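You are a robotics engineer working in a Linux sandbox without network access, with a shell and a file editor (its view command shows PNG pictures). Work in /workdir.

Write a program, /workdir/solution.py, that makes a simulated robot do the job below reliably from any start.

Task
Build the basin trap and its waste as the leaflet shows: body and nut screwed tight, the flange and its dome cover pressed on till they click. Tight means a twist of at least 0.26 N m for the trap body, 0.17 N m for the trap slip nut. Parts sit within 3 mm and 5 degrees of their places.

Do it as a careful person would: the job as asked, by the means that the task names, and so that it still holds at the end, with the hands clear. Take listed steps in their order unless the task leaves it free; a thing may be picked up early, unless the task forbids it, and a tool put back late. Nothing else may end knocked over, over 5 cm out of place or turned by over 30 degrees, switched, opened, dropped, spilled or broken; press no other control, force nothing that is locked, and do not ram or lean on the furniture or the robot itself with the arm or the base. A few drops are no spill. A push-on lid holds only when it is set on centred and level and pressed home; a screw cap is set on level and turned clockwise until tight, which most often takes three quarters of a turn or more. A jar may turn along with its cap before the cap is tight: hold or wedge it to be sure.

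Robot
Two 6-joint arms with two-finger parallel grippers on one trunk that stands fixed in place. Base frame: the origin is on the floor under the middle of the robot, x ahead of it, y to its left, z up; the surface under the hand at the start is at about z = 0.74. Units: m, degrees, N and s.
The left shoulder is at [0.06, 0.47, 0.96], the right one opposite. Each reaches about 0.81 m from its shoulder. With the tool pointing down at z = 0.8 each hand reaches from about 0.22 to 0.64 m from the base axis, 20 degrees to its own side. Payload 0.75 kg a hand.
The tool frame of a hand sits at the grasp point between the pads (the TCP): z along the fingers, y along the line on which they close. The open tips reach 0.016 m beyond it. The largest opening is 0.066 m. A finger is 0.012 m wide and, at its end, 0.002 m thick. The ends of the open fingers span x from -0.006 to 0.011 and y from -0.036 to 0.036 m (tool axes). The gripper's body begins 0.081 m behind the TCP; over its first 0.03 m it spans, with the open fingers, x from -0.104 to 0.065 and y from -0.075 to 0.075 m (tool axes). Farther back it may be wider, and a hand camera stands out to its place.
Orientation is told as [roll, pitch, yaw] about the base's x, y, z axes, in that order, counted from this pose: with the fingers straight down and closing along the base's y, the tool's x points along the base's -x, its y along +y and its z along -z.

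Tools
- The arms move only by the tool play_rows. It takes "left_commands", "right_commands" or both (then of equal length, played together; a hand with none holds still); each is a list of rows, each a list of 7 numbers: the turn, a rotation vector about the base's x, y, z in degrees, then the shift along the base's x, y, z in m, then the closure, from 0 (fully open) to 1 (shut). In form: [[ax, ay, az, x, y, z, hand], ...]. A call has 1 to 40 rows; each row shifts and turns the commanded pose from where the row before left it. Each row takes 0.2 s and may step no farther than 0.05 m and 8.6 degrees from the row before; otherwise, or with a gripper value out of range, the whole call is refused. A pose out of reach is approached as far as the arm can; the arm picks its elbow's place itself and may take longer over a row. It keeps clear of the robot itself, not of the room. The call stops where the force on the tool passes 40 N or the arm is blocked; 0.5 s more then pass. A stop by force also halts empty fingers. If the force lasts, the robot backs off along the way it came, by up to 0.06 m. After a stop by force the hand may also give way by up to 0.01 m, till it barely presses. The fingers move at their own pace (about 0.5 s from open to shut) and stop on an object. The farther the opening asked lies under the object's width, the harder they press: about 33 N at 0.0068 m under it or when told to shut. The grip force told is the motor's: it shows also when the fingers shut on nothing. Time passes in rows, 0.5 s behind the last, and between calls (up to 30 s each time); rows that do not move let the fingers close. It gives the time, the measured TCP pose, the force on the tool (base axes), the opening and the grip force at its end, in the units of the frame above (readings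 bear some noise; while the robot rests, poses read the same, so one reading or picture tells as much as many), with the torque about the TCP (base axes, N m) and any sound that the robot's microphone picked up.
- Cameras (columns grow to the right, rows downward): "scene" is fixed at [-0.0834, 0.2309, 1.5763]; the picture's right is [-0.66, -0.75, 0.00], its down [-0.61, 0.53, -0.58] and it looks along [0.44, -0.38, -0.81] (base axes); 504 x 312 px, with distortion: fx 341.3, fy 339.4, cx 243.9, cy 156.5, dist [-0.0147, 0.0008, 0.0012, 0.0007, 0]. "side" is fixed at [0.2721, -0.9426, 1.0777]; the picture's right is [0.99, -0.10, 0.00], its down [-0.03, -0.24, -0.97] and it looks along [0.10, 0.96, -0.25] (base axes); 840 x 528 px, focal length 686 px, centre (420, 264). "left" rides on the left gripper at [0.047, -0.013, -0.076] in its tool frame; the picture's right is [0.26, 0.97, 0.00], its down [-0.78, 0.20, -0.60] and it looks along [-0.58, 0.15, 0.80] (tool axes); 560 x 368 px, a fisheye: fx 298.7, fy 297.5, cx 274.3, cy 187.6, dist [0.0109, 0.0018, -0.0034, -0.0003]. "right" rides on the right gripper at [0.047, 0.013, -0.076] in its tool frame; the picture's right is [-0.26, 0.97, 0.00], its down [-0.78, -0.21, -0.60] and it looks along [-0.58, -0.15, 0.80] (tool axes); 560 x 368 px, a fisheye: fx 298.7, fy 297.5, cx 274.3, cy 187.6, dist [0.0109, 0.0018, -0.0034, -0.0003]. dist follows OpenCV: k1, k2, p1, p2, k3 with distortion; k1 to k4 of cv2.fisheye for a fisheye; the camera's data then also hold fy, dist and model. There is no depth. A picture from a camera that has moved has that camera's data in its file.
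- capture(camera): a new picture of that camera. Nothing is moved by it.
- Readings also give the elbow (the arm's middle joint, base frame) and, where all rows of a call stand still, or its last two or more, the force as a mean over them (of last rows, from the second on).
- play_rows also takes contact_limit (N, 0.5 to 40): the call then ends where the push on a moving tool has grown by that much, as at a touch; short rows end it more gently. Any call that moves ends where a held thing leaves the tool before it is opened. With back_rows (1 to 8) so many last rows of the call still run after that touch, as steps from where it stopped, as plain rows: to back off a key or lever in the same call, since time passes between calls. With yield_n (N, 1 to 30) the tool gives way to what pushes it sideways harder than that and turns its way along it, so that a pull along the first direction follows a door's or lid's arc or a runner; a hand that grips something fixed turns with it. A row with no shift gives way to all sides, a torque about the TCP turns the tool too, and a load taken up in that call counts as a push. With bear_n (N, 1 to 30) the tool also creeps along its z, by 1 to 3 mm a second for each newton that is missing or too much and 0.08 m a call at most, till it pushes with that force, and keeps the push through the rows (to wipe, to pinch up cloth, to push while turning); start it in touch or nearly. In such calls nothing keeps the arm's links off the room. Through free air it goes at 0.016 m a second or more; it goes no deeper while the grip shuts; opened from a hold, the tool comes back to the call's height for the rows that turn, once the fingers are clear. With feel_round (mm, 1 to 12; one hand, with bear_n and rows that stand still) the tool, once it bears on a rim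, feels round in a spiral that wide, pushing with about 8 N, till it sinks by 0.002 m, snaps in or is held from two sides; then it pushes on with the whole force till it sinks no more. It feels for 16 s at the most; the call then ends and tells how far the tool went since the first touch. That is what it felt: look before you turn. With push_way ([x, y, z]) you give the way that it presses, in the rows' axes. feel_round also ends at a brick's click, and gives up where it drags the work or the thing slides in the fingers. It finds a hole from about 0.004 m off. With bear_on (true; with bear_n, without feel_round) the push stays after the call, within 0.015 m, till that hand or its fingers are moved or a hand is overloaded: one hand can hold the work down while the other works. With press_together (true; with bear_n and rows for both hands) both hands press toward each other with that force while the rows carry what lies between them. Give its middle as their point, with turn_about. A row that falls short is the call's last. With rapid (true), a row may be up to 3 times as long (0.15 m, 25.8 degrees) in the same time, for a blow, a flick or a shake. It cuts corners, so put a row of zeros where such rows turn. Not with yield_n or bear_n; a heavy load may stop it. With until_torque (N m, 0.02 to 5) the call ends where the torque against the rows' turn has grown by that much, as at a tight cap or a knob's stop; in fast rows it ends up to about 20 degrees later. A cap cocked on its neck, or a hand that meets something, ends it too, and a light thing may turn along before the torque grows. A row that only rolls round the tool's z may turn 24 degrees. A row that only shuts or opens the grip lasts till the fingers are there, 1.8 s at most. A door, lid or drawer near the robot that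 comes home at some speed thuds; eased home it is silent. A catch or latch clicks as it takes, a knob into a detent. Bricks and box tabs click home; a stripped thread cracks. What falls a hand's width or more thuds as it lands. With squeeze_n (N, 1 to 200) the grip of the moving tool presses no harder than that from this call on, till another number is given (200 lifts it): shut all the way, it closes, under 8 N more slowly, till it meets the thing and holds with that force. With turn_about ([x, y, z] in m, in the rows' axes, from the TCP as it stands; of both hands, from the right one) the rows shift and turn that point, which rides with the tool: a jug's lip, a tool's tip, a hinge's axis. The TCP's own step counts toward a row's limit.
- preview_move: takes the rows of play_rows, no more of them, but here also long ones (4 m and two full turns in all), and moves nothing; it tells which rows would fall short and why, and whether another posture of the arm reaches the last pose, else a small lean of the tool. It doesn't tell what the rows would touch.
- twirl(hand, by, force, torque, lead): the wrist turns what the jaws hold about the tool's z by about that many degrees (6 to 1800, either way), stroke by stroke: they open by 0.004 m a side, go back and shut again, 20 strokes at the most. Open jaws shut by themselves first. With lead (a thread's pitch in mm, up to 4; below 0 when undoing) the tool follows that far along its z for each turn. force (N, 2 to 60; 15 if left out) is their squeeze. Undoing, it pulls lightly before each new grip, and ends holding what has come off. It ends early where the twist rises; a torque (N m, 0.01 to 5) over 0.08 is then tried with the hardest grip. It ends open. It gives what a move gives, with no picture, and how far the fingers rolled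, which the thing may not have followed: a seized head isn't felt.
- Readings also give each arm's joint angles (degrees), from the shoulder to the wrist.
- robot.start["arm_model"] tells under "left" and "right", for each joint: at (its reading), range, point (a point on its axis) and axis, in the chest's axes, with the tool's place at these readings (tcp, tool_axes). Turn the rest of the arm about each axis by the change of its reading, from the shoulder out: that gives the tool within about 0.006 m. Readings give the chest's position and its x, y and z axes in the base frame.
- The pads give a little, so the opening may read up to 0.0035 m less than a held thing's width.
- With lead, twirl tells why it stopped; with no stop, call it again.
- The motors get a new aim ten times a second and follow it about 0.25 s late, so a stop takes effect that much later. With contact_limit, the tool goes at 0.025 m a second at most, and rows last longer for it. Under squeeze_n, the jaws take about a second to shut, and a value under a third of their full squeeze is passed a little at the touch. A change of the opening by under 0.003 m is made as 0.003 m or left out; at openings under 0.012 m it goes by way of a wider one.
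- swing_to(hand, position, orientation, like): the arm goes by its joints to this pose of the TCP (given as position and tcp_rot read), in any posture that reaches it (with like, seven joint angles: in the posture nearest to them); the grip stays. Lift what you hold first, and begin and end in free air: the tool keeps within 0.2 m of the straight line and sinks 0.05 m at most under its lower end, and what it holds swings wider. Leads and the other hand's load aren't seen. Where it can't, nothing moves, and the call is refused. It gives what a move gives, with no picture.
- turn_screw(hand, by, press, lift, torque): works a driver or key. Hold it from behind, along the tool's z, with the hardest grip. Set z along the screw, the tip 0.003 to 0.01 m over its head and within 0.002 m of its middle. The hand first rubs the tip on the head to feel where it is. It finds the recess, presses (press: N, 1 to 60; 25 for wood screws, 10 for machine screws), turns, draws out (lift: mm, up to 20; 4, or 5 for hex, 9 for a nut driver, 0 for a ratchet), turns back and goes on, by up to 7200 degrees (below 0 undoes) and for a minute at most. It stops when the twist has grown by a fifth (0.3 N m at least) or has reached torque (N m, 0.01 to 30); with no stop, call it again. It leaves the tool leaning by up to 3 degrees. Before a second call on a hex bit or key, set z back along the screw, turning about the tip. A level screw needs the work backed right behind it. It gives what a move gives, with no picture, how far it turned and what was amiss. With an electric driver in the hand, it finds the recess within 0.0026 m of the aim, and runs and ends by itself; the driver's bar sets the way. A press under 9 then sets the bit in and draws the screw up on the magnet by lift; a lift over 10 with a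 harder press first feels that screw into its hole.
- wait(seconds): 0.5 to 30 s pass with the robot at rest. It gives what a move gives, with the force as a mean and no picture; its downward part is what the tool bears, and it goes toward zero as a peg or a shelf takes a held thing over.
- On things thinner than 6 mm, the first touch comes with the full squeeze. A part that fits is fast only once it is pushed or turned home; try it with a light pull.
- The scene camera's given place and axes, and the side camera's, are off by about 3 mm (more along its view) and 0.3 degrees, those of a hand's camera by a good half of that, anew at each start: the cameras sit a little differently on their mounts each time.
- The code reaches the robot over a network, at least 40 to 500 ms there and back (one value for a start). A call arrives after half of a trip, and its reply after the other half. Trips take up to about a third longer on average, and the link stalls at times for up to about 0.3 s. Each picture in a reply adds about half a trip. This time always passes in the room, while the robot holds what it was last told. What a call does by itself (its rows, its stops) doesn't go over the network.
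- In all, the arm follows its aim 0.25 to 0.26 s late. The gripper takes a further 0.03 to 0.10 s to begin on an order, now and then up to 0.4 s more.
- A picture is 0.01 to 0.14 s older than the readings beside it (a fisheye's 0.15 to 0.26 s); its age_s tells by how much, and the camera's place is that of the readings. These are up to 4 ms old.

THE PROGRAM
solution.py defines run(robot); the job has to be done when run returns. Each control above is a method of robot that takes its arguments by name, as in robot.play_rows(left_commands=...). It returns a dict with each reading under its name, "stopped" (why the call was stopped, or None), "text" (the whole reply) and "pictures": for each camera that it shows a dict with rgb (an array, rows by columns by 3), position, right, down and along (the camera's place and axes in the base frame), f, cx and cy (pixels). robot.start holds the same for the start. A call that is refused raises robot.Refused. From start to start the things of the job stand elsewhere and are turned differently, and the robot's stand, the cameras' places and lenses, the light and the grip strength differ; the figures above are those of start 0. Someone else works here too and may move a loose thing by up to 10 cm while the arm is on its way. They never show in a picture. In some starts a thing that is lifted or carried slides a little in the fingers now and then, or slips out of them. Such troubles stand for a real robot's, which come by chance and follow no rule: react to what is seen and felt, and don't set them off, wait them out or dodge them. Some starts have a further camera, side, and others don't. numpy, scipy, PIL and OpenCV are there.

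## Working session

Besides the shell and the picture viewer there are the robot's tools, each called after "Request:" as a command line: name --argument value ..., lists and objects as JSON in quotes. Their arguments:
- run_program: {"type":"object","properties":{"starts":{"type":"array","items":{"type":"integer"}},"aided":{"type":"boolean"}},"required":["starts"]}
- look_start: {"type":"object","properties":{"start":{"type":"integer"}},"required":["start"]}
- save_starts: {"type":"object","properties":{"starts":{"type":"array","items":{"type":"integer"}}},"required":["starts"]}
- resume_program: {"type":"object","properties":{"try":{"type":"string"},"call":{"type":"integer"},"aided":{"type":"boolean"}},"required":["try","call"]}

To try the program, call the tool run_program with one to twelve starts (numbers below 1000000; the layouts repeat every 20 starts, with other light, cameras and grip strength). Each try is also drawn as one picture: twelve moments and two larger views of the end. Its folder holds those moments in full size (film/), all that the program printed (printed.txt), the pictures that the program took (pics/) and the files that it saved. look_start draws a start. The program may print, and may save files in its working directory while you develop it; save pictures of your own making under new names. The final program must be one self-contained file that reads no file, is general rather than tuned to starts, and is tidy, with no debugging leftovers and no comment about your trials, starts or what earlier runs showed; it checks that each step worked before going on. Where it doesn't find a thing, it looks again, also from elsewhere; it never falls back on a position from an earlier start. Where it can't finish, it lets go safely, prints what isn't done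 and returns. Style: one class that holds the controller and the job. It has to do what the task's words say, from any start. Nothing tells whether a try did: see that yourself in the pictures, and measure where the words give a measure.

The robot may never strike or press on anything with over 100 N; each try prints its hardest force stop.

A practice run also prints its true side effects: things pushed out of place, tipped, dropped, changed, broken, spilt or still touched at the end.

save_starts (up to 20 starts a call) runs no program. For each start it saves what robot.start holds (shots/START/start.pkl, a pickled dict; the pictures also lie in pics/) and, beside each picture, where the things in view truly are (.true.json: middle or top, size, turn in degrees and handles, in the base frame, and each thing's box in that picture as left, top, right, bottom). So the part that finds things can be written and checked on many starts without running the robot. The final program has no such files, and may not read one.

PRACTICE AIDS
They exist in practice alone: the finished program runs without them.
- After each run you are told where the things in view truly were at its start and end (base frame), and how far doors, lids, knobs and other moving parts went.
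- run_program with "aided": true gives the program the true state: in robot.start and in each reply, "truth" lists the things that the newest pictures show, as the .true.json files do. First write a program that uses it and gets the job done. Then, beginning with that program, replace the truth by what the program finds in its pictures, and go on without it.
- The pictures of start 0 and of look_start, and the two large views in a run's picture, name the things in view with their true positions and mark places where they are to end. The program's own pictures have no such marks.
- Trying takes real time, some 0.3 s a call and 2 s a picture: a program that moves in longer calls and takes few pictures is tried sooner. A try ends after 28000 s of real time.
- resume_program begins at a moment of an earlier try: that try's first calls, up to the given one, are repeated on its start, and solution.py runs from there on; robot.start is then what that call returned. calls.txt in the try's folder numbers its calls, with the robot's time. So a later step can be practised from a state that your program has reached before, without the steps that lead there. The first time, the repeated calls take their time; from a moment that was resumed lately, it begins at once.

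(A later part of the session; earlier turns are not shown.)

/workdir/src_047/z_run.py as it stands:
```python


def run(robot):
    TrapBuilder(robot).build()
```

```bash
cd /workdir && cat src/f_finding.py src/g_recipes.py
```

```text
# ------------------------------------------------------------------ finding things on the table

GREY, BLACK, RED, BLUE, YELLOW, WOOD, CHROME = range(7)
HUES = {"seal": BLACK, "washer": RED, "ring": BLUE, "basket": YELLOW, "flange": CHROME, "dome": CHROME}
# How far a part's axis is tipped when it lies on its side.
LYING = {"bowl": 90, "body": 94, "pipe": 90, "nut": 90, "flange": 78, "basket": 100}
# How far the body is tipped toward its spout when that props it up by the foot, bears it alone,
# or props it up by the neck.
PROPPED = (38, 90, 152)
COMPACT = ("flange", "dome", "basket")
SEARCH_ORDER = ("washer", "ring", "body", "bowl", "nut", "pipe", "basket", "seal", "flange", "dome")
CELL = 0.004
FIELD = np.stack(np.meshgrid(np.arange(-0.28, 0.34, CELL), np.arange(-0.54, 0.54, CELL),
                             np.arange(0.002, 0.116, CELL), indexing="ij"), -1)


def tints(image):
    """Red and blue against green, and brightness, all as logarithms."""
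    red, green, blue = np.moveaxis(np.log(image + 8), -1, 0)
    return np.stack([red - green, blue - green, green], -1)


def white_balance(shots):
    """What tints a camera gives to a middle grey, judged by the board and the table."""
    spots = FIELD[::3, ::3, 0]
    colours = np.vstack([sample(shot.image, project(shot, spots)) for shot in shots])
    out = np.vstack([beyond_board(spots)] * len(shots))
    teal = np.median(tints(colours[is_teal(colours) & (out < 0)]), 0)
    wood = np.median(tints(colours[is_wood(colours) & (out > 0.01) & (out < 0.12)]), 0)
    return (teal + wood) / 2 + [0.11, 0.12, 0]


def hues_of(shot):
    """How much each pixel looks like each hue, from 0 to 1."""
    red, blue, light = np.moveaxis(tints(shot.image) - shot.balance, -1, 0)

    def above(value, limit, width):
        return np.clip(0.5 + (value - limit) / width, 0, 1)

    plain = above(red, -0.2, 0.1) * above(-red, -0.3, 0.1)
    pale = plain * above(blue, -0.17, 0.08) * above(-blue, -0.2, 0.1)
    black = above(-light, 0.55, 0.4) * above(-abs(red), -0.3, 0.1)
    busy = cv2.GaussianBlur(abs(light - cv2.GaussianBlur(light, (0, 0), 3)), (0, 0), 2)
    chrome = np.maximum(above(busy, 0.045, 0.06) * above(red, -0.2, 0.15), pale) * (1 - black)
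    return np.stack([pale, black, above(red - abs(blue), 0.3, 0.3), above(blue, 0.2, 0.15), above(-blue, 0.7, 0.3),
                     plain * above(-blue, 0.17, 0.08), chrome], -1).astype(np.float32)


def hues_at(points, shots):
    """The mean hues that the shots show at a table of points."""
    sums = np.zeros((*points.shape[:2], CHROME + 2), np.float32)
    for shot in shots:
        hues = np.dstack([hues_of(shot), np.ones_like(shot.free)]) * shot.free[..., None]
        for first in range(0, len(points), 20):
            sums[first:first + 20] += sample(hues, project(shot, points[first:first + 20]))
    return sums[..., :-1] / (sums[..., -1:] + 0.3)


def find_leaflet(shots):
    """Pose of the middle of the leaflet's foot: paper lies inside its outline, wood before and beside it."""
    slope = np.array([0.5, 0, 0.866])
    rims = [(Y * y, slope, -X) for y in np.linspace(-0.2, 0.2, 9)]
    rims += [(side * 0.21 * Y + slope * up, -side * Y, side * Y) for side in (-1, 1) for up in (0.01, 0.03, 0.06)]
    paper, bare = (np.array([rim[0] + TABLE * Z + reach * rim[way] for rim in rims for reach in (0.005, 0.02)])
                   for way in (1, 2))
    rng, best = np.random.default_rng(0), np.array([0.22, 0, 0])
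    for scale in (1, 0.3, 0.1):
        tries = best + scale * rng.uniform(-1, 1, (1000, 3)) * [0.07, 0.25, 14]
        poses = [pose([x, y, 0], turn(Z * yaw)) for x, y, yaw in tries]
        grey = hues_at(np.array([carry(place, np.vstack([paper, bare])) for place in poses]), shots)[..., GREY]
        choice = np.argmax(grey[:, :len(paper)].mean(1) - grey[:, len(paper):].mean(1))
        best = tries[choice]
    return poses[choice]


def rested(part, rotation):
    """The pose in which a part so turned rests on the level zero, with its middle over the origin."""
    middle = rotation[:, 2] * part.height / 2
    return pose([-middle[0], -middle[1], -(part.skin @ rotation[2]).min()], rotation)


def stances(part):
    """The poses in which a part may stand, on its foot or on its head, lean or lie."""
    spouted = len(part.pieces) > 1
    yaws = [turn(Z * yaw) for yaw in range(0, 360, 15)]
    rotations = yaws[:1] + [turn(X * 180)] * (part.name in ("bowl", "nut", "flange"))
    if spouted:
        rotations = [yaw @ turn(Y * tip) for tip in (0, *PROPPED, 180) for yaw in yaws]
    if part.name in LYING:
        tips = [LYING[part.name], -LYING[part.name]][:1 + spouted]
        rotations += [yaw @ turn(X * tip) for tip in tips for yaw in yaws]
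    if part.name in COMPACT:
        rotations += [yaw @ turn(X * 16) for yaw in yaws[::3]]
    poses = [rested(part, rotation) for rotation in rotations]
    return poses + [shifted(poses[0], Z * RAILS)] * int(part.height < 0.01)


def hull_of(shots, leaflet):
    """The hues that all shots agree on in each cell over the table, and where a thing may lie."""
    points = FIELD + Z * floor_under(FIELD)[..., None]
    hull = hues_at(points.reshape(len(points), -1, 3), shots).reshape(*points.shape[:3], -1)**2
    ground = points[:, :, 0]
    top = (hull[:, :, 0, WOOD] > 0.4) | (beyond_board(ground) < 0.02)
    labels = cv2.connectedComponents(cv2.erode(top.astype(np.uint8), np.ones((3, 3))))[1]
    table = labels == np.median(labels[beyond_board(ground) < 0])
    outline = cv2.convexHull(cv2.findNonZero(table.astype(np.uint8)))
    table = cv2.erode(cv2.fillConvexPoly(np.zeros(table.shape, np.uint8), outline, 1), np.ones((9, 9))) > 0
    views = sum(sample(shot.free, project(shot, ground)) * (np.linalg.norm(ground - shot.camera[:3, 3], axis=-1) < 0.6)
                for shot in shots)
    seen = views > (beyond_board(ground) > 0.06)
    return hull, table & seen & (off_leaflet(ground.reshape(-1, 3), leaflet).reshape(table.shape) > 0.01)


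def filling(part):
    """Points in a part's walls, and points a little outside it, in its own frame."""
    cloud = np.random.default_rng(0).uniform(part.skin.min(0) - 0.01, part.skin.max(0) + 0.01, (6000, 3))
    depth = distance_to(cloud, [new_part(part.name, shape=part.pieces)])
    return cloud[solid(cloud, part)][:120], cloud[(depth > 0.004) & (depth < 0.009)][:120]


def guess_by_shape(part, filled, vacant):
    """The likeliest poses of a part: its hue fills it there, and ends round it."""
    cells = np.argwhere(vacant & (cv2.dilate(filled[..., 1:8].max(-1), np.ones((7, 7))) > 0.25))
    strides, values, poses = np.array([filled[0].size, filled.shape[2], 1]), filled.ravel(), stances(part)
    scores, fillings = np.zeros((len(poses), len(cells))), filling(part)
    for row, place in zip(scores, poses):
        for points, weight in zip(fillings, (1, -0.6)):
            steps = np.rint((carry(place, points) - FIELD[0, 0, 0] * Z) / CELL).astype(int)
            steps = steps[(steps[:, 2] >= 0) & (steps[:, 2] < filled.shape[2])]
            row += weight * values.take((cells @ strides[:2])[:, None] + steps @ strides, mode="clip").mean(1)
    found, marks = [], np.array([place[:3, :3] @ [0.5 * (len(part.pieces) > 1), 0, 1] for place in poses])
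    spots = FIELD[cells[:, 0], cells[:, 1], 0] * [1, 1, 0]
    while len(found) < 18 and scores.max(initial=0) > 0.06:
        row, cell = np.unravel_index(scores.argmax(), scores.shape)
        found.append(shifted(poses[row], spots[cell] + Z * floor_under(spots[cell])))
        near = np.linalg.norm(spots - spots[cell], axis=1) < (0.035 if part.height > 0.01 else 0.01)
        scores[np.ix_(np.linalg.norm(marks - marks[row], axis=1) < 0.6, near)] = -1
        scores[abs(marks[:, 2] - marks[row, 2]) < 0.5] -= 0.05 * near
    return found


def guess_by_spot(part, filled, vacant):
    """Every stance of a part at each of the spots where its hue is thickest. Chrome may show
    its outline only, so rings are filled in, and then lines are wiped out."""
    layer = filled[..., 1:int(part.height / CELL)].mean(-1)
    radius = part.pieces[0].tubes[:, 1].max() / CELL
    for operation, size in ((cv2.MORPH_CLOSE, 1.4), (cv2.MORPH_OPEN, 1.2)):
        disc = cv2.getStructuringElement(cv2.MORPH_ELLIPSE, (int(size * radius) | 1,) * 2)
        layer = cv2.morphologyEx(layer, operation, disc)
    blur = 0.65 * part.pieces[0].tubes[0, 1] / CELL
    heap = cv2.GaussianBlur(layer, (0, 0), blur) - cv2.GaussianBlur(layer, (0, 0), 2.5 * blur)
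    peaks = vacant & (heap == cv2.dilate(heap, np.ones((7, 7))))
    peaks &= heap > 0.2 * heap[peaks].max(initial=0.01)
    spots = FIELD[:, :, 0][peaks][np.argsort(-heap[peaks])[:5]] * [1, 1, 0]
    return [shifted(place, spot + Z * floor_under(spot)) for spot in spots for place in stances(part)]


def sliding(part, shift, twist):
    """Freedom to slide about on the table and to turn there."""
    round_and_upright = len(part.pieces) == 1 and abs(part.pose[2, 2]) > 0.999
    return play_of(part, [shift, shift, 0], [0, 0, 0 if round_and_upright else twist])


def tumbling(part, shift, tip):
    """Freedom to shift and to tip any way."""
    return play_of(part, [shift] * 3, [tip, tip, tip * (len(part.pieces) > 1)], part.pose[:3, :3])


def rests(part):
    """How a nearly upright part may rest where it is: level on the board, the rails or the table,
    or leaning over the board's edge."""
    middle, radius = middle_of(part) * [1, 1, 0], part.pieces[0].tubes[0, 1]
    out, outward = slopes(beyond_board, middle, [MM] * 3)
    out, level = out - BOARD_RIM, turn_onto(part.pose[:3, 2], Z) @ part.pose[:3, :3]
    foot_out = out - part.height / 8
    lean = np.degrees(np.arcsin(-TABLE / (radius + np.clip(foot_out, 0, radius))))
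    options = [(out < 0.004, level, 0), (out < 0 and part.height < 0.01, level, RAILS),
               (out > radius - 0.006, level, TABLE),
               (-0.006 < foot_out < radius + 0.006, turn(np.cross(Z, outward) * lean) @ level, TABLE)]
    return [shifted(rested(part, rotation), middle + Z * height) for possible, rotation, height in options if possible]


def come_to_rest(part, shots, others):
    """Fit a loose part freely, then as it may rest there, which is likelier; return the best fit's worth."""
    seek(part, shots, others, tumbling(part, 2, 8), 12)
    propped = part.name == "body" and abs(angle(part.pose[:3, 2], Z) - PROPPED[0]) < 17
    if propped:
        find_spout(part, shots, others)
    polish([(part, tumbling(part, 2, 5))], shots, others)
    upright = angle(part.pose[:3, 2], Z) < 45 and not propped
    trials = [(agreement(part, shots, others) - upright * (0.12 if part.name == "dome" else 0.05), part.pose)]
    for part.pose in rests(part) * upright:
        seek(part, shots, others, sliding(part, 6, 3), 14)
        polish([(part, play_of(part, [2, 2, 0.5], [0, 0, 3 * (part.name == "body")]))], shots, others)
        trials.append((agreement(part, shots, others), part.pose))
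    worth, part.pose = max(trials, key=lambda trial: trial[0])
    return worth


def nearest_shots(shots, point, count=6):
    """The nearest of the shots that have a point in view."""
    showing = [shot for shot in shots if sample(shot.free, project(shot, point[None, None])).any()]
    return sorted(showing, key=lambda shot: np.linalg.norm(shot.camera[:3, 3] - point))[:count]


def agreement(part, shots, others):
    """How much better the part's edges lie on seen edges than they would by chance."""
    return seek(part, shots, others, sliding(part, 0.01, 0.01), 8)


def find_spout(body, shots, others):
    """Turn the body about its axis to where its spout is seen best."""
    start, trials = body.pose, []
    for yaw in range(0, 360, 15):
        body.pose = start @ pose(rotation=turn(Z * yaw))
        score = seek(body, shots, others, play_of(body, [1, 1, 3], [0, 0, 9], start[:3, :3]), 14)
        trials.append((score + 0.01 * (yaw == 0), body.pose))
    body.pose = pose(start[:3, 3], max(trials, key=lambda trial: trial[0])[1][:3, :3])


def is_seen(part, shots, others):
    """Whether the shots show a part's edges, and its colour if it has one, where it is thought to be."""
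    hue, shares = HUES.get(part.name, CHROME), []
    points = carry(part.pose, filling(part)[0])
    for shot in shots * (hue != CHROME):
        pixels = project(shot, points[None])
        shown = (sample(shot.free, pixels)[0] > 0) & ~hidden(points, shot.camera[:3, 3], others)
        shares.extend(sample(hues_of(shot), pixels)[0, shown, hue])
    return agreement(part, shots, others) > 0.05 and (len(shares) < 10 or np.mean(shares) > 0.25)


def find_part(part, guesses, shots, filled, others, leaflet):
    """Fit a part from some guessed poses and leave it at the best; return what that fit is worth."""
    trials, results = [], [(0.0, part.pose)]
    for part.pose in guesses:
        near = nearest_shots(shots, middle_of(part))
        trials.append((seek(part, near, others, sliding(part, 10, 14), 16), part.pose, near))
    for _, part.pose, near in sorted(trials, key=lambda trial: -trial[0])[:7]:
        seek(part, near, others, tumbling(part, 4, 14), 12)
        worth, inside = come_to_rest(part, near, others), carry(part.pose, filling(part)[0])
        cells = np.rint((inside - FIELD[0, 0, 0] - np.outer(floor_under(inside), Z)) / CELL).astype(int)
        hue = filled[tuple(np.clip(cells, 0, np.array(filled.shape) - 1).T)].mean()
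        overlap = np.mean(np.minimum(distance_to(inside, others), off_leaflet(inside, leaflet)) < -2 * MM)
        stray = max(beyond_board(middle_of(part)) - 0.1, 0)
        worth += 0.1 * hue + 0.02 * max(part.pose[2, 2], -0.5) - 0.5 * overlap - 0.3 * stray
        results.append((worth * (1 if len(near) > 1 else 0.7), part.pose))
    worth, part.pose = max(results, key=lambda result: result[0])
    return worth


# ------------------------------------------------------------------ how each part is handled

def recipe(onto, squeeze, slant, *millimetres):
    names = ("grip", "depth", "width", "meets", "freed", "seat")
    return SimpleNamespace(onto=onto, squeeze=squeeze, slant=slant, **dict(zip(names, np.array(millimetres) * MM)))


# In the leaflet's order: the part that it goes onto, the squeeze (N), the most that the hand may
# slant against its axis; in mm the height of the grip on it, how far the tips reach past that and
# its width there; then the height of its foot where it meets the stack, is let go and is home.
RECIPES = {
    "bowl": recipe(None, 200, 40, 28, 8, 56.4, 0, 0, 0),
    "seal": recipe("bowl", 15, 10, 2, 2.5, 3.9, 51, 51.5, 36),
    "body": recipe("bowl", 200, 0, 76, 6, 40.6, 50, 48.5, 40),
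    "pipe": recipe("body", 25, 30, 92, 6, 32, 122, 67, 66),
    "washer": recipe("pipe", 15, 20, 5, 2, 3.8, 171, 168, 122),
    "ring": recipe("pipe", 12, 20, 1.5, 3, 40.6, 171, 160, 129),
    "nut": recipe("pipe", 200, 20, 14, 6, 51, 150, 142, 112),
    "flange": recipe("pipe", 25, 20, 44.5, 7.5, 58.4, 171, 157, 155),
    "basket": recipe("flange", 15, 30, 31, 5, 11.6, 201, 180, 177),
    "dome": recipe("basket", 20, 20, 4.5, 3.5, 51.8, 215, 208.5, 207),
}
# Where their usual grip is out of reach, these are moved by a lower one.
LOW_GRIPS = {"body": [recipe(None, 200, 0, 8, 6, 58.4)], "pipe": [recipe(None, 25, 0, at, 6, 32) for at in (45, 13)],
             "nut": [recipe(None, 25, 0, 6, 5, 51)], "flange": [recipe(None, 25, 0, 10, 6, 37.6)]}
# The soft rings are pinched by their wall, at this radius, so that they stay round.
WALL = {"seal": 26.6 * MM, "washer": 18.1 * MM}
# The twist (N m) at which a thread is tight, and the threads' pitch.
TIGHT, PITCH = {"body": 0.26, "nut": 0.17}, 3 * MM
CLICKING = ("flange", "dome")
# The opening with which the fingertips push a part home.
PUSH_GAP = {"seal": 51.5 * MM, "pipe": 27.5 * MM, "washer": 34.5 * MM, "ring": 34.5 * MM,
            "flange": 44 * MM, "basket": 0.0, "dome": 0.0}
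FULL_GAP, TIP, PAD_MIDDLE = 66 * MM, 16 * MM, 3.5 * MM


def slanted(around, slant):
    """Axes of a tool that comes down a part's axis, slanted about the line on which it closes."""
    return turn(Z * around) @ turn(Y * slant) @ FINGERS_DOWN


def grasp(part, around, slant=0, side=0):
    """The tool's pose in a part's frame. A threaded part is held on the axis of the wrist."""
    axes = slanted(around, slant)
    held_at = [0 if part.name in TIGHT else PAD_MIDDLE, side * WALL.get(part.name, 0), TIP - part.how.depth]
    return pose(Z * part.how.grip - axes @ held_at, axes)


def opening_for(part):
    return min(part.how.width + (9 if part.name in WALL else 16) * MM, FULL_GAP)


def grips(arm, part):
    """Whether the fingers stand as far apart as they do on this part; they and their pads give."""
    return 0.88 * part.how.width - 2.5 * MM < arm.gap < part.how.width + (1 if part.name in WALL else 3) * MM


def wrist_room(arm):
    """How much farther the wrist can turn clockwise."""
    return 160 - MIRROR[arm.name] * arm.q[5]


def backed(tool, distance):
    return shifted(tool, -tool[:3, 2] * distance)


def off_floor(tool):
    """The tool's pose, raised by a little if its fingertips would reach into what lies flat under a thin part."""
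    tips = carry(tool, FINGER[0, [[1, 3, 0], [2, 3, 0]]])
    return shifted(tool, Z * np.clip(np.max(floor_under(tips) - tips[:, 2]), 0, 0.003))


def all_round(point, rotation=np.eye(3)):
    """A pose at a point, turned every way about the vertical."""
    return [pose(point, turn(Z * yaw) @ rotation) for yaw in range(0, 360, 15)]
```

```bash
cd /workdir && cat src/o_stock.py src/p_handling.py
```

```text
    # -------------------------------------------------------------- keeping track of the parts

    def view(self, arm, *wish):
        """Go to a viewpoint and look; a list of that one shot, or of none if there is no such place."""
        q = self.viewpoint(arm, *wish)
        if q is None:
            return []
        self.travel(arm, q)
        return [self.look(arm)]

    def look_round(self, spots):
        """Shots of some spots by both hands, from above the height of anything that lies about,
        and clear of wherever the present step's part may sit on the stack."""
        shots, self.unknown_height, fixtures = [], 0.115, self.fixtures
        if self.offered and self.offered not in self.done:
            how = RECIPES[self.offered]
            self.fixtures = fixtures + [new_part(self.offered, pose(self.on_axis(at))) for at in (how.seat, how.meets)]
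        try:
            for arm in self.arms:
                for point, swing in spots(MIRROR[arm.name]):
                    swing += self.chance.uniform(-25, 25)
                    shots += self.view(arm, point, 0.27, 10, bearing(point - self.shoulder(arm)) + swing)
                self.park(arm)
        finally:
            self.unknown_height, self.fixtures = 0.0, fixtures
        return shots

    def take_stock(self, shots=()):
        """Find every part anew. Where one is in doubt, look at its likeliest places again.
        A bare bowl counts as loose, since it may have been moved off its site."""
        shots = [*shots, *self.look_round(
            lambda side: [(np.array([x, side * y, 0]), side * swing) for x, y, swing in OVERVIEW])]
        if self.stack:
            self.stack = [part for part in self.stack if part.name in self.done]
            self.parts = {part.name: part for part in self.stack}
            self.square_up()
            self.search_stack(shots, 5, 0.02)
        doubts = self.find_loose_parts(shots)
        if doubts:
            shots += self.look_round(lambda side: [(point, swing) for point in doubts for swing in (-45, 45)
                                                   if side * point[1] < 0.1])
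            self.find_loose_parts(shots)
        if self.offered and self.offered not in self.done:
            self.find_offered_part()
        if len(self.stack) == 1:
            self.stack, self.done, self.offered = [], [], None

    def find_offered_part(self):
        """Unless the present step's part plainly lies loose, look for it on the stack from near."""
        loose, seat = self.parts.get(self.step), RECIPES[self.step].seat
        if loose and loose.worth > 0.2 and self.step not in self.clicked:
            return
        part = self.parts[self.step] = new_part(self.step, pose(self.on_axis(seat + 0.01)))
        target, shots = self.on_axis(seat + part.height), []
        for arm in self.arms:
            shots += self.view(arm, target, 0.18, 40, bearing(target - self.shoulder(arm)))
            self.park(arm)
        self.find_stack(shots)
        if self.step == "body":
            find_spout(part, shots, self.parts_but(part))
        if self.step in self.clicked:
            self.stack.append(part)
        elif not self.find_on_stack(part, shots, 0.15 if loose and loose.worth > 0.15 else 0):
            del self.parts[self.step]
            self.parts.update({self.step: loose} if loose else {})

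    def find_loose_parts(self, shots):
        """Look for each part that is not built in, first where it last was and then everywhere;
        return the places that are in doubt."""
        hull, vacant = hull_of(shots, self.leaflet)
        self.parts, doubts = {part.name: part for part in self.stack}, []
        for everywhere, name in product((False, True), sorted(SEARCH_ORDER, key=lambda name: name == self.offered)):
            if name in self.parts:
                continue
            part, found, filled = new_part(name), self.parts_but(), hull[..., HUES.get(name, GREY)]
            last = [self.known[name]] if name in self.known and name != self.offered else []
            guesses = [known.pose for known in last]
            if everywhere:
                free = vacant & (distance_to(FIELD[:, :, 3].reshape(-1, 3), found).reshape(vacant.shape) > 0.008)
                guesses += (guess_by_spot if name in COMPACT else guess_by_shape)(part, filled, free)
            part.worth = find_part(part, guesses, shots, filled, found, self.leaflet)
            if name == "pipe":
                self.tell_ends(part, self.known.get(name))
            if part.worth > 0.15 and (everywhere or np.linalg.norm(middle_of(part) - middle_of(*last)) < 4 * MM):
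                self.parts[name] = self.known[name] = part
            elif everywhere:
                doubts += map(middle_of, last + [part] * bool(part.worth))
                self.parts.update({name: part} if part.worth > 0.1 else {})
        return doubts

    def tell_ends(self, pipe, last):
        """The pipe's ends look alike, but the flange clicks only onto its top. If it lay before, it points as it
        did. If it has toppled, its foot is nearer to where it last was, or to a ledge that it can have tipped off."""
        def doubt(place):
            foot = place[:3, 3] * [1, 1, 0]
            ledge = 0.02 + min(abs(beyond_board(foot)), distance_to(foot[None], self.fixtures)[0])
            if last:
                ledge = min(ledge, np.linalg.norm((place - last.pose)[:2, 3])) - 0.2 * place[:3, 2] @ last.pose[:3, 2]
            return ledge - place[2, 2]

        pipe.pose = min(pipe.pose, pipe.pose @ pose(Z * pipe.height, turn(X * 180)), key=doubt)

    def refit(self, part, shots, shift):
        """Fit a loose part anew within some millimetres of its known place; tell whether it is there.
        Seen from its end, a lying part hardly shows how it is turned, so what is known of that counts."""
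        others, known = self.parts_but(part), part.pose
        seek(part, shots, others, sliding(part, shift, 8), 22)
        trials = [(come_to_rest(part, shots, others), part.pose)]
        if abs(known[2, 2]) < 0.9:
            part.pose = known
            seek(part, shots, others, play_of(part, [shift, shift, 2], [0, 0, 0]), 22)
            polish([(part, tumbling(part, 2, 1))], shots, others)
            trials.append((agreement(part, shots, others) + 0.07, part.pose))
        part.pose = max(trials, key=lambda trial: trial[0])[1]
        return is_seen(part, shots, others)

    def hold_freedom(self, arm, scale):
        """How a held part may lie in the fingers: a pinched ring droops, any part pivots on the pads."""
        part, tool = arm.held, self.tool(arm)
        pivot = carry(tool, [PAD_MIDDLE, 0, TIP - part.how.depth])
        turns = [6 * scale if part.name in WALL else 1.5, 4 * scale, 3 * (part.name == "body")]
        return play_of(part, [2 * scale, 1, 2 * scale], turns, tool[:3, :3], pivot)

    def check_hold(self, arm, shot):
        """See how the held part lies in the fingers now."""
        part, trials = arm.held, []
        if not grips(arm, part):
            raise Setback("the %s is not in the hand as it should be" % part.name)
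        for scale in (1, 2.5, 6):
            part.pose = shot.tool @ arm.hold
            seek(part, [shot], [], self.hold_freedom(arm, scale), int(10 + 8 * scale))
            seek(part, [shot], [], self.hold_freedom(arm, 0.7), 10)
            polish([(part, self.hold_freedom(arm, 0.7))], [shot], [])
            trials.append((agreement(part, [shot], []) - 0.012 * scale, part.pose))
        part.pose = max(trials, key=lambda trial: trial[0])[1]
        arm.hold = inverse(shot.tool) @ part.pose

    def find_stack(self, shots, shift=3):
        """Fit the stack as one within some millimetres of its known place, as the first shot has it.
        The other shots are made to agree with that."""
        whole, others = joined(self.stack), self.parts_but(*self.stack)
        twist = 6 * ("body" in [part.name for part in self.stack])
        for share in (1, 0.3):
            seek(whole, shots, others, play_of(whole, [shift * share] * 2 + [0], [0, 0, twist * share]), 8 + 2 * shift)
        polish([(whole, play_of(whole, [2, 2, 0], [0, 0, twist / 3]))], shots, others, MM)
        move_along(self.stack, whole.pose)
        return agreement(whole, shots, others)

    def search_stack(self, shots, steps, pitch):
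        """Find the stack and its spout within so many steps of its known place, or raise a setback."""
        whole, trials = joined(self.stack), []
        start, body = whole.pose, self.parts.get("body")
        for x, y in product(np.arange(-steps, steps + 1) * pitch, repeat=2):
            whole.pose = shifted(start, [x, y, 0])
            near = shots if len(shots) < 4 else nearest_shots(shots, whole.pose[:3, 3], 4)
            score = seek(whole, near, [], play_of(whole, [0.55 * pitch / MM] * 2 + [0], [0, 0, 0]), 18)
            trials.append((score + 0.02 * (x == y == 0), whole.pose, near))
        _, whole.pose, near = max(trials, key=lambda trial: trial[0])
        move_along(self.stack, whole.pose)
        if any(part is body for part in self.stack):
            find_spout(body, near, self.parts_but(body))
        if self.find_stack(near) < 0.05:
            raise Setback("the stack is not to be seen")

    def square_up(self):
        """Think of the built parts as being home, on the bowl's axis."""
        foot = self.stack[0].pose[:3, 3] * [1, 1, 0]
        for part in self.stack:
            if part.name in self.done:
                part.pose = pose(foot + Z * part.how.seat, turn(Z * bearing(part.pose[:3, 0])))

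    def on_axis(self, height):
        """The point at that height on the axis of the part that the present step's part goes onto."""
        base = self.parts[RECIPES[self.step].onto].pose
        return carry(base, Z * (height - base[2, 3]) / base[2, 2])

    def stack_top(self):
        return max(part.pose[2, 3] + part.height for part in self.stack)

    def find_on_stack(self, part, shots, least=0.0):
        """Look along the stack for a part that fits at least so well; tell whether it is there. It then counts
        to the stack, but for a washer that hangs askew from the pipe's rim: a push might throw that off."""
        self.stack = [other for other in self.stack if other is not part]
        how, trials, others = part.how, [], self.parts_but(part)
        level = [pose(self.on_axis(height), turn(Z * bearing(part.pose[:3, 0])))
                 for height in np.arange(how.seat, max(how.meets, how.freed) + 4 * MM, 3 * MM)]
        askew = [pose(self.on_axis(how.meets - 0.004), turn(spoke * tip)) for spoke in circle(16) for tip in (15, 25, 35)]
        for part.pose in level + askew * (part.name == "washer"):
            seek(part, shots, others, play_of(part, [1.5, 1.5, 2], [4, 4, 15 * (part.name == "body")]), 12)
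            polish([(part, tumbling(part, 1, 3))], shots, others)
            trials.append((agreement(part, shots, others), part.pose))
        for worth, part.pose in sorted(trials, key=lambda trial: -trial[0])[:4]:
            if worth > least and is_seen(part, shots, others):
                hangs = angle(part.pose[:3, 2], Z) > 18 and highest_foot(part) > how.meets
                self.stack += [part] * int(not hangs)
                return True
        return False

    def watch(self, arm, height):
        """Have the other hand look at the stack at that height, across this hand's own view."""
        watcher, target = self.other(arm), self.stack[0].pose[:3, 3] + Z * height
        return self.view(watcher, target, 0.16, 50, bearing(self.tool(arm)[:3, 1]), True)

    def height_over_seat(self, part, shots):
        """How far a part on the stack is from home, its lean counted in."""
        if not self.find_on_stack(part, shots) or part is not self.stack[-1]:
            raise Setback("the %s does not sit on the stack" % part.name)
        return (highest_foot(part) + part.pose[2, 3]) / 2 - part.how.seat

    def inspect(self, arm, part):
        """See with both hands where a part has got to on the stack; return how far it is from home."""
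        shots = [self.look(arm), *self.watch(arm, part.how.seat + part.height)]
        self.stack = [other for other in self.stack if other is not part]
        self.find_stack(shots)
        return self.height_over_seat(part, shots)

    # -------------------------------------------------------------- taking and putting

    def plan(self, part, places, most_slant, rise, wound=False):
        """The easiest way to take a part and bring it to one of some (cost, pose); None if there is none."""
        plans, name = [], part.name
        gap, but = opening_for(part), [part] * (name in WALL)
        for arm, slant, side in product(self.arms, range(-most_slant, most_slant + 1, 10),
                                        (-1, 1) if name in WALL else (0,)):
            tools = [off_floor(part.pose @ grasp(part, around, slant, side)) for around in range(0, 360, 15)]
            take = self.easiest(arm, [(25 * abs(tool[2, 1]), tool) for tool in tools if tool[2, 2] < -0.2],
                                gap, 0.02, but)
            if take:
                take.grasp = inverse(part.pose) @ take.tool
                put = self.easiest(arm, [(cost, off_floor(place @ take.grasp)) for cost, place in places],
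                                   gap, rise, [part, *self.stack * (name in WALL)], wound)
                if put:
                    take.stretched = min(q[2] for q in put.near) < JOINT_LOW[2] + 12
                    plans.append((take.cost + put.cost + abs(slant) * (0.6 if name in WALL else 0.2), take))
        return min(plans, key=lambda plan: plan[0])[1] if plans else None

    def pick(self, part, take):
        """Take a part as planned and lift it. Tell whether that was done: the plan may not suit
        the part as it is seen from near."""
        arm, how = take.arm, part.how
        hovers = [self.joints(arm, backed(take.tool, distance), take.near[0]) for distance in (0.06, 0.045)]
        self.travel(arm, next(q for q in [*hovers, take.near[1]] if q is not None))
        self.set_grip(arm, FULL_GAP)
        shot = self.look(arm)
        if not self.refit(part, [shot], 7):
            raise Setback("the %s is not where it was" % part.name)
        q = self.joints(arm, part.pose @ take.grasp)
        if q is None or self.margins(arm, q, opening_for(part), [part] * (part.name in WALL)).min() < -2 * MM:
            return False
        stands_out = part.height - how.grip if take.grasp[2, 2] < 0 else how.grip
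        tips_clear = min(stands_out + how.depth + 6 * MM + 0.02 * np.hypot(*take.grasp[:2, 2]), 0.03)
        self.settle(arm, backed(part.pose @ take.grasp, tips_clear), MM, 2)
        if not self.refit(part, [self.look(arm), shot][:1 + (part.pose[2, 2] < 0.999)], 3):
            raise Setback("the %s has been moved" % part.name)
        self.set_grip(arm, opening_for(part))
        self.settle(arm, part.pose @ take.grasp, *((0.55 * MM, 9) if part.name in WALL else (0.7 * MM, 4)))
        self.close_on(arm, part)
        arm.held, arm.hold, arm.source = part, inverse(self.tool(arm)) @ part.pose, self.tool(arm)
        arm.hold[1, 3] += (inverse(take.grasp) - arm.hold)[1] @ [0, 0, how.grip, 1]
        lift = self.way_up(arm, arm.q, 0.025) or [take.near[2]]
        arm.over_source = lift[-1]
        self.steer(arm, lift)
        self.check_hold(arm, self.look(arm))
        return True

    def close_on(self, arm, part):
        self.set_grip(arm, 0, part.how.squeeze)
        self.play(arm, [arm.aim] * 3)
        if not grips(arm, part):
            raise Setback("the fingers did not close on the %s as they should" % part.name)

    def let_go(self, arm, gap, distance=0.03):
        """Open the fingers where they are, and draw them back."""
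        self.ease(arm)
        arm.held = None
        self.set_grip(arm, gap)
        self.draw_back(arm, distance)

    def draw_back(self, arm, distance):
        self.steer(arm, self.way_up(arm, arm.q, 0, distance) or self.way_up(arm, arm.q, 0, distance / 2) or [arm.q])

    def bring(self, arm, places, rise, wound=False):
        """Take the held part to that far over the easiest of some (cost, pose); return that pose."""
        part = arm.held
        put = self.easiest(arm, [(cost, off_floor(place @ inverse(arm.hold))) for cost, place in places],
                           opening_for(part), rise, self.stack * (part.name in WALL), wound)
        if put is None:
            raise Setback("the %s cannot be brought to its place as it is held" % part.name)
        self.travel(arm, put.near[2])
        return put.tool @ arm.hold

    def tool_for(self, arm, foot, axis=Z):
        """The tool's pose that puts the held part's foot at a point, with its axis along a way."""
        rotation = (self.tool(arm) @ arm.hold)[:3, :3]
        return pose(foot, turn_onto(rotation[:, 2], axis) @ rotation) @ inverse(arm.hold)

    def set_down(self, arm, places):
        """Put the held part on the board, in the easiest of some (cost, pose)."""
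        part, place = arm.held, self.bring(arm, places, 0.02)
        self.check_hold(arm, self.look(arm))
        goal = self.tool_for(arm, place[:3, 3], place[:3, 2])
        self.settle(arm, shifted(goal, Z * 0.006), MM, 2)
        self.lower(arm, shifted(goal, -Z * 1.5 * MM), 3)
        self.let_go(arm, opening_for(part))
        self.set_grip(arm, FULL_GAP)
        if not self.refit(part, [self.look(arm)], 4):
            raise Setback("the %s did not stay where it was put" % part.name)

    def board_spots(self, margin):
        spots = FIELD[::3, ::3, 0].reshape(-1, 3) * [1, 1, 0]
        return spots[beyond_board(spots) < -margin]

    def reaches(self, spots):
        """How far spots lie from each shoulder, as seen from above."""
        return np.array([np.linalg.norm((spots - self.shoulder(arm))[:, :2], axis=1) for arm in self.arms])

    def off_platform(self, spots):
        return off_platform(carry(inverse(base_pose(HANDS[0], self.arms[0].errors)), spots))

    def free_spots(self, part, radius, suits=lambda spot: True):
        """For each hand a few empty spots of the board, away from the site and within easy reach, as (cost, spot)."""
        spots, chosen = self.board_spots(min(radius, 0.03) + 0.008), []
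        others = self.parts_but(part) + self.fixtures
        room = np.min([distance_to(spots + Z * height, others) for height in (0.003, 0.03)], 0) - radius
        crowding = 500 * np.maximum(0.04 - room, 0) + 500 * np.maximum(0.07 - self.off_platform(spots), 0)
        crowding[(room < 0.01) | (np.linalg.norm(spots - self.site, axis=1) < radius + 0.085)] = np.inf
        for reach in self.reaches(spots):
            costs, own = crowding + 300 * np.maximum(reach - 0.47, 0), []
            while len(own) < 4 and costs.min() < 80:
                cost, spot = costs.min(), spots[costs.argmin()]
                costs[np.linalg.norm(spots - spot, axis=1) < 0.05] = np.inf
                own += [(cost, spot)] if suits(spot) else []
            chosen += own
        return chosen

    def upright_places(self, part, *suits):
        radius = np.linalg.norm(part.skin[:, :2], axis=1).max()
        spots = self.free_spots(part, min(radius, 0.04), *suits)
        return [(cost, place) for cost, spot in spots for place in all_round(spot)
                if self.room(carry(shifted(place, Z * 0.01), part.skin), part).min() > 0.007]

    def lying_places(self, part):
        """Places for a part to lie with its top toward a shoulder, best ones from where it can be stood up."""
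        rotation, rolls, places, upright = part.pose[:3, :3], [0], [], self.upright_places(part)
        if abs(rotation[2, 2]) > 0.5:
            rotation, rolls = turn(X * LYING.get(part.name, 90)), range(0, 360, 30 if len(part.pieces) == 1 else 360)
        for (cost, spot), swing in product(self.free_spots(part, part.height / 2), range(-90, 91, 30)):
            homeward = min((self.shoulder(arm) - spot for arm in self.arms), key=np.linalg.norm)
            yaw = bearing(homeward) - bearing(rotation[:, 2]) + swing
            place = shifted(rested(part, turn(Z * yaw) @ rotation), spot)
            if self.room(carry(shifted(place, Z * 0.01), part.skin), part).min() > 0.005:
                cost += abs(swing) / 3 + 100 * (self.plan(new_part(part.name, place), upright, 120, 0.02) is None)
                places += [(cost, place @ pose(rotation=turn(Z * roll))) for roll in rolls]
        return places

    def restage(self, part, suits=lambda spot: True):
        """Stand a part upright on a free spot, best on one that suits what is to come. If no hand can,
        lay it so that one can next time. Tell whether a way was found."""
        self.park_both()
        usual, upturned = part.how, part.pose[2, 2] < -0.7
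        holds = [(usual, 120)] * (not upturned) + [(how, 160) for how in LOW_GRIPS.get(part.name, [usual])]
        wishes = (lambda part: self.upright_places(part, suits), self.upright_places, self.lying_places)
        for (part.how, most_slant), places_for in product(holds, wishes):
            places = places_for(part)
            take = self.plan(part, places, most_slant, 0.02)
            if take:
                if self.pick(part, take):
                    self.set_down(take.arm, places)
                break
        part.how = usual
        return take is not None

    def make_room(self, part):
        """Move away one of the loose parts that crowd a part; tell whether a way was found."""
        skin = carry(part.pose, part.skin)
        crowd = [(distance_to(skin, [other]).min(), other.name) for other in self.parts_but(part, *self.stack)
                 if other.height > 0.01]
        return any(self.restage(self.parts[name], lambda spot: distance_to(spot[None], [part])[0] > 0.1)
                   for distance, name in sorted(crowd) if distance < 0.06)

    def fetch(self, part, places, rise, wound=False):
        """Take a part so that it can go to one of some places; return the arm. Move it first if need be,
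        or if the arm would have no length to spare for the part's turning in the fingers."""
        def suits(spot):
            take = self.plan(new_part(part.name, pose(spot)), places, RECIPES[part.name].slant, rise, wound)
            return take and not take.stretched

        for attempt in range(6):
            self.park_both()
            take = self.plan(part, places, part.how.slant, rise, wound)
            if take and take.stretched and attempt < 2 and self.restage(part, suits):
                continue
            if take:
                if self.pick(part, take):
                    return take.arm
            elif not (self.restage(part, suits) or self.make_room(part)):
                break
        raise Setback("found no way to take the %s" % part.name)
```

```bash
cd /workdir && cat src/q_job.py src/z_run.py
```

```text
    # -------------------------------------------------------------- the job

    def in_the_way(self, site):
        """The loose parts that lie too near a site; the seal is gone before the stack grows."""
        return [part for part in self.parts_but(*self.stack) if part.name != "bowl" and
                distance_to(site + np.outer([0.005, 0.04], Z), [part]).min() < (0.04 if part.name == "seal" else 0.075)]

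    def choose_site(self):
        """The spot of the board where one hand can work upright, the other can help, and little is in the way."""
        bowl = self.parts["bowl"]
        spots = self.board_spots(0.04)
        if bowl.pose[2, 2] > 0.999 and beyond_board(bowl.pose[:3, 3]) < -0.035:
            spots = np.vstack([spots, bowl.pose[:3, 3] * [1, 1, 0]])
        spots = spots[(distance_to(spots + Z * 0.003, self.fixtures) > 0.04) & (self.off_platform(spots) > 0.05)]
        near, far = np.sort(self.reaches(spots), 0)
        costs = 1500 * np.maximum(near - 0.52, 0) + 1000 * np.maximum(far - 0.56, 0) + 30 * far
        costs += 6 * (np.linalg.norm(spots - bowl.pose[:3, 3], axis=1) > 0.002)
        costs += [7 * len(self.in_the_way(spot)) for spot in spots]
        return spots[costs.argmin()]

    def clear_site(self):
        for _ in range(8):
            if not any(self.restage(part) for part in self.in_the_way(self.site)):
                break
        if self.in_the_way(self.site):
            raise Setback("the site could not be cleared")

    def place_bowl(self, bowl):
        self.site = self.choose_site()
        self.clear_site()
        if np.linalg.norm(bowl.pose[:3, 3] - self.site) > 0.004:
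            places = [(0, place) for place in all_round(self.site)]
            self.set_down(self.fetch(bowl, places, 0.02), places)
        if bowl.pose[2, 2] < 0.999:
            raise Setback("the bowl does not stand level")
        self.stack = [bowl]

    def sight(self, arm):
        """See with both hands how the held part lies against the one that it goes onto."""
        part, base = arm.held, self.parts[RECIPES[self.step].onto]
        shots = [self.look(arm), self.look(self.other(arm))]
        self.check_hold(arm, shots[0])
        self.square_up()
        if self.find_stack(shots) < 0.03:
            raise Setback("the stack is not where it was")
        lean = {"pipe": 2 * ("nut" not in self.done), "basket": 1}.get(base.name, 0)
        freedom = play_of(base, [1, 1, 0.3], [lean, lean, 0], centre=base.pose[:3, 3])
        others = self.parts_but(part, base)
        seek(base, shots, [part, *others], freedom, 12)
        if part.name in WALL:
            seek(part, shots, [base, *others], self.hold_freedom(arm, 1), 12)
        polish([(part, self.hold_freedom(arm, 0.5)), (base, freedom)], shots, others, MM)
        arm.hold = inverse(shots[0].tool) @ part.pose

    def mount(self, part):
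        """Fetch a part and lower it into or over the stack; return the arm, which still holds it."""
        how, wound = part.how, part.name == "body"
        hover = max(how.meets, self.stack_top())
        rise = hover + 0.014 - how.freed
        arm = self.fetch(part, [(0, place) for place in all_round(self.on_axis(how.freed))], rise, wound)
        self.offered = part.name
        self.bring(arm, [(0, place) for place in all_round(self.on_axis(how.freed))], rise, wound)
        self.watch(arm, hover)
        self.sight(arm)
        for miss in [0 * Z, 0 * Z, *circle(6) * 0.6 * MM, *circle(6) * 1.2 * MM]:
            self.settle(arm, self.tool_for(arm, self.on_axis(hover + 0.005)), MM, 2)
            self.sight(arm)
            self.settle(arm, self.tool_for(arm, self.on_axis(how.meets + 0.004) + miss), 1.2 * MM, 3)
            self.dip(arm, carry(arm.hold, Z * (hover - how.meets)), self.on_axis(hover) + miss,
                     min(how.meets - how.freed, 0.004))
            self.lower(arm, self.tool_for(arm, self.on_axis(how.freed) + miss), 9)
            self.sight(arm)
            height = part.pose[2, 3]
            aside = np.linalg.norm(part.pose[:3, 3] - self.on_axis(height))
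            leeway = 7 if height < how.meets - 0.004 else 1.2 if part.name == "seal" else 2
            hooked = part.name != "washer" or highest_foot(part) < how.meets - 0.3 * MM
            if height < max(how.freed + 0.002, how.meets - 0.006) and aside < leeway * MM and hooked:
                return arm
        raise Setback("the %s would not go on" % part.name)

    def push_home(self, part, across=None):
        """Push a part down the stack with both fingertips, till it clicks or gives no more; return the arm."""
        how, gap = part.how, PUSH_GAP[part.name]
        self.park_both()

        def touching(axes):
            return np.array([PAD_MIDDLE + 0.006 * np.clip(-axes[2, 0] / 0.15, -1, 1) * (gap > 0), 0, TIP])

        def tips_at(height, axes):
            return pose(self.on_axis(height) - axes @ touching(axes), axes)

        top = self.stack_top()
        start = top + 0.005
        tools = [(0.5 * abs(slant) + (0 if across is None else 30 * abs(slanted(around, 0)[:, 1] @ across)),
                  tips_at(start, slanted(around, slant)))
                 for around in range(0, 360, 15) for slant in (-20, -10, 0, 10, 20)]
        push = min(filter(None, (self.easiest(arm, tools, gap, but=self.stack) for arm in self.arms)),
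                   key=lambda option: option.cost, default=None)
        if push is None:
            raise Setback("no hand can press on the %s" % part.name)
        arm, axes = push.arm, push.tool[:3, :3]
        self.travel(arm, push.near[1])
        self.find_stack([self.look(arm)])
        self.set_grip(arm, gap)
        self.settle(arm, tips_at(start, axes), 1.2 * MM, 3)
        self.dip(arm, touching(axes), self.on_axis(top), 0.002)
        most, past = (36, 0.005) if part.name in CLICKING else (30 if part.name == "seal" else 15, 0.5 * MM)
        self.lower(arm, tips_at(how.seat + part.height - past, axes), most, lambda: part.name in self.clicked)
        self.ease(arm)
        self.draw_back(arm, start - carry(self.tool(arm), touching(axes))[2] + 0.02)
        self.set_grip(arm, FULL_GAP)
        return arm

    def seat(self, part, arm):
        """Push a part that is on the stack till it is home, or has clicked if it is to,
        turning the hand from one push to the next."""
        across = None
        for leeway in (1.8, 1.8, 4, 4.5, 4.5):
            if part.name in self.clicked or (self.inspect(arm, part) < leeway * MM and part.name not in CLICKING):
                return
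            arm = self.push_home(part, across)
            across = self.tool(arm)[:3, 1]
        raise Setback("the %s would not %s" % (part.name, "click" if part.name in CLICKING else "go home"))

    def take_hold(self, part):
        """Grip a threaded part from straight above, with the wrist wound back; return the arm."""
        gap, foot = part.how.width + 0.012, self.stack[0].pose[:3, 3]
        arm = min(self.arms, key=lambda arm: np.linalg.norm(foot - self.shoulder(arm)))
        self.park(self.other(arm))

        def grip_at(axes):
            return pose(self.stack[0].pose[:3, 3] * [1, 1, 0] + Z * part.pose[2, 3], axes) @ grasp(part, 0)

        take = self.easiest(arm, [(0, shifted(grip_at(turn(Z * yaw)), Z * 0.005)) for yaw in range(0, 360, 10)],
                            gap, wound=True)
        if take is None:
            raise Setback("no hand can turn the %s" % part.name)
        self.set_grip(arm, gap)
        self.travel(arm, take.near[0])
        shot = self.look(arm)
        self.find_stack([shot], 2)
        freedom = play_of(part, [0.5, 0.5, 2], [1, 1, 0])
        seek(part, [shot], self.parts_but(part), freedom, 12)
        polish([(part, freedom)], [shot], self.parts_but(part))
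        self.settle(arm, grip_at(take.tool[:3, :3] @ FINGERS_DOWN), 0.6 * MM, 4)
        self.close_on(arm, part)
        return arm

    def follow_thread(self, part, turned_by):
        """Note that a part has been screwed on by an angle."""
        foot = self.stack[0].pose[:3, 3]
        part.pose = turned(part.pose, turn(-Z * turned_by), foot)
        part.pose[2, 3] = max(part.pose[2, 3] - PITCH * turned_by / 360, foot[2] + part.how.seat)

    def stroke(self, arm, part):
        """Turn a gripped part clockwise as far as the wrist goes. While the thread runs freely,
        pressing down keeps the bowl from turning along."""
        axis, start, done = self.stack[0].pose[:3, 3], self.tool(arm), 0
        start = turned(start, turn_onto(start[:3, 2], -Z), carry(start, Z * TIP))
        while wrist_room(arm) > 10:
            step, sunk, path = min(45, wrist_room(arm)), self.tool(arm)[2, 3] - start[2, 3], [arm.q]
            for angle_on in np.linspace(0, step, int(step / 8) + 2)[1:]:
                goal = turned(start, turn(-Z * (done + angle_on)), axis)
                path.append(self.joints(arm, shifted(goal, Z * (sunk - PITCH * angle_on / 360)), path[-1]))
                if path[-1] is None:
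                    raise Setback("the hand cannot follow the %s round" % part.name)
            self.steer(arm, path[1:], False, -Z * 18)
            self.follow_thread(part, step)
            done += step

    def lift_stack(self, arm, height):
        """Raise the stack, which a hand grips by a threaded part, to that height over the board."""
        self.lifter, before = arm, self.tool(arm)
        self.go(arm, shifted(before, Z * (height - self.stack[0].pose[2, 3])), free=False)
        move_along(self.stack, shifted(self.stack[0].pose, (self.tool(arm) - before)[:3, 3]))

    def stand_stack(self):
        """Lower the lifted stack till the board bears it."""
        arm, self.lifter, place = self.lifter, None, self.stack[0].pose
        standing = shifted(self.tool(arm), -Z * place[2, 3])
        move_along(self.stack, pose(carry(standing, Z * 0.01) * [1, 1, 0], place[:3, :3]))
        self.settle(arm, shifted(standing, Z * 0.01), MM, 3)
        self.lower(arm, shifted(standing, -Z * 3 * MM), 9)

    def brace(self, arm):
        """Lift the stack till the other hand has room to hold the bowl from the side, and hold it."""
        helper, bowl = self.other(arm), self.stack[0]

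        def grip_at(held):
            return shifted(pose(bowl.pose[:3, 3]) @ held, -Z * 0.009)

        for height in (0.055, 0.08, 0.11):
            self.lift_stack(arm, height)
            take = self.easiest(helper, [(0, grip_at(grasp(bowl, around, slant))) for around in range(0, 360, 10)
                                         for slant in (-90, -80, -70)], FULL_GAP)
            if take and (height > 0.1 or take.crowding < 8 and self.route(helper, take.near[1])):
                break
        else:
            raise Setback("no hand can hold the bowl")
        held = inverse(grip_at(np.eye(4))) @ take.tool
        self.set_grip(helper, FULL_GAP)
        self.travel(helper, take.near[1])
        if self.find_stack([self.look(helper)], 4) < 0.02:
            raise Setback("the lifted stack is not where it should be")
        self.settle(helper, backed(grip_at(held), 0.025), MM, 2)
        if self.settle(helper, grip_at(held), 0.7 * MM, 4) > 2.5 * MM:
            raise Setback("the fingers would not go round the bowl")
        self.close_on(helper, bowl)

    def twist(self, arm, readings):
        """The twist (N m) with which a hand turns clockwise, as the mean of some readings."""
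        twists = [self.reply[arm.name + "_torque"][2]]
        while len(twists) < readings:
            self.play(arm, [arm.aim])
            twists.append(self.reply[arm.name + "_torque"][2])
        return np.mean(twists)

    def wind(self, arm, part):
        """Turn a gripped part by the wrist alone, in steps that shrink as the twist grows, since the
        thread may end hard; tell whether it came tight. The wrist's own friction adds to the readings."""
        twist, enough = 0, TIGHT[part.name] + 0.15
        while wrist_room(arm) > 3:
            step = np.clip((enough - twist) / 0.15 + 0.4, 0.7, 2)
            self.play(arm, [arm.aim + np.eye(6)[5] * MIRROR[arm.name] * step])
            self.follow_thread(part, step)
            twist = self.twist(arm, 1)
            if twist > enough:
                self.tightness[part.name] = self.twist(arm, 4)
                if self.tightness[part.name] > enough - 0.02:
                    return True
        return False

    def tighten(self, arm, part):
        """Turn a gripped part while the other hand holds the bowl; tell whether it came tight."""
        self.brace(arm)
        tight = self.wind(arm, part)
        self.ease(arm)
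        self.let_go(self.other(arm), FULL_GAP, 0.05)
        self.park(self.other(arm))
        self.stand_stack()
        return tight

    def screw(self, part, arm=None):
        """Screw a part down till it is tight, beginning with the arm that holds it, if one does."""
        for grips_made in range(9):
            arm = arm or self.take_hold(part)
            self.park(self.other(arm))
            arm.held, tight = None, False
            if part.pose[2, 3] - part.how.seat > (2 if grips_made < 6 else 4) * MM:
                self.stroke(arm, part)
            else:
                tight = self.tighten(arm, part)
            self.let_go(arm, part.how.width + 0.012, 0.04 if tight else 0.006)
            if tight:
                shots = [self.look(arm), *self.watch(arm, part.pose[2, 3] + part.height)]
                self.search_stack(shots, 2, 0.008)
                if self.height_over_seat(part, shots) > 3 * MM:
                    raise Setback("the %s is stiff, but not home" % part.name)
                return
            arm = None
        raise Setback("the %s would not come tight" % part.name)

    def build_in(self, name):
        """Do one step of the leaflet, from however far it has got."""
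        if name not in self.parts:
            raise Setback("the %s is not to be seen" % name)
        part, arm = self.parts[name], self.arms[1]
        if name == "bowl":
            return self.place_bowl(part)
        self.site = self.stack[0].pose[:3, 3] * [1, 1, 0]
        if part is not self.stack[-1]:
            arm = self.mount(part)
            self.stack.append(part)
            if name == "body":
                return self.screw(part, arm)
            self.let_go(arm, opening_for(part))
            self.set_grip(arm, FULL_GAP)
        if name in TIGHT:
            self.inspect(arm, part)
            self.screw(part)
        else:
            self.seat(part, arm)
        return None

    def put_back(self, arm):
        """Take a held part back to where it was picked up."""
        self.steer(arm, self.way_up(arm, arm.q, 0.02) or [arm.q])
        self.travel(arm, arm.over_source)
        self.settle(arm, shifted(arm.source, Z * 0.012), MM, 2)
        self.offered = None
        self.lower(arm, arm.source, 3)

    def free_hand(self, arm):
        """Put down what a hand holds, or let it go where it is already on the stack; then draw back."""
        part = arm.held
        if arm is self.lifter:
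            self.stand_stack()
        elif part and arm.gap < 0.25 * part.how.width:
            del self.parts[part.name]
        elif part and not (self.stack and distance_to(part.pose[None, :3, 3], self.stack)[0] < -4 * MM):
            self.put_back(arm)
        arm.held = None
        if np.abs(arm.q - HOME).max() > 3:
            self.ease(arm)
            self.set_grip(arm, min(arm.gap + 0.009, FULL_GAP))
            self.draw_back(arm, 0.04)
        self.set_grip(arm, FULL_GAP)
        self.park(arm)

    def free_hands(self):
        """Empty both hands and send them home, first the one that only looks on."""
        def lateness(arm):
            return bool(arm.held) or arm is self.lifter, -self.clearance(arm, arm.q)

        for arm in sorted(self.arms, key=lateness):
            self.free_hand(arm)

    def work(self):
        """Find the things and do the steps that are left."""
        if self.leaflet is None:
            shots = self.survey()
            self.leaflet = find_leaflet(shots)
            self.take_stock(shots)
        else:
            self.free_hands()
            self.take_stock()
        self.carry_on()

    def carry_on(self):
        for self.step in RECIPES:
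            if self.step not in self.done:
                self.build_in(self.step)
                self.done.append(self.step)
                self.square_up()
        self.park_both()

    def build(self):
        """Do the job, starting afresh from a look round after each setback, refused call or failed fit."""
        setbacks = Counter()
        while setbacks[self.step] < 8:
            try:
                return self.work()
            except Exception as setback:
                print("Setback:", setback)
                setbacks[self.step] += 1
        with suppress(Exception):
            self.free_hands()
        return None

    def report(self):
        """Print which steps are done, with the twists that the wrist read and the clicks that were heard."""
        notes = {name: " (clicked)" for name in self.clicked}
        notes.update({name: " (%.2f N m)" % twist for name, twist in self.tightness.items()})
        print("Done:", ", ".join(name + notes.get(name, "") for name in self.done))
        if len(self.done) < len(RECIPES):
            print("Not done:", ", ".join(name for name in RECIPES if name not in self.done))


def run(robot):
    builder = TrapBuilder(robot)
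    builder.build()
    builder.report()
```

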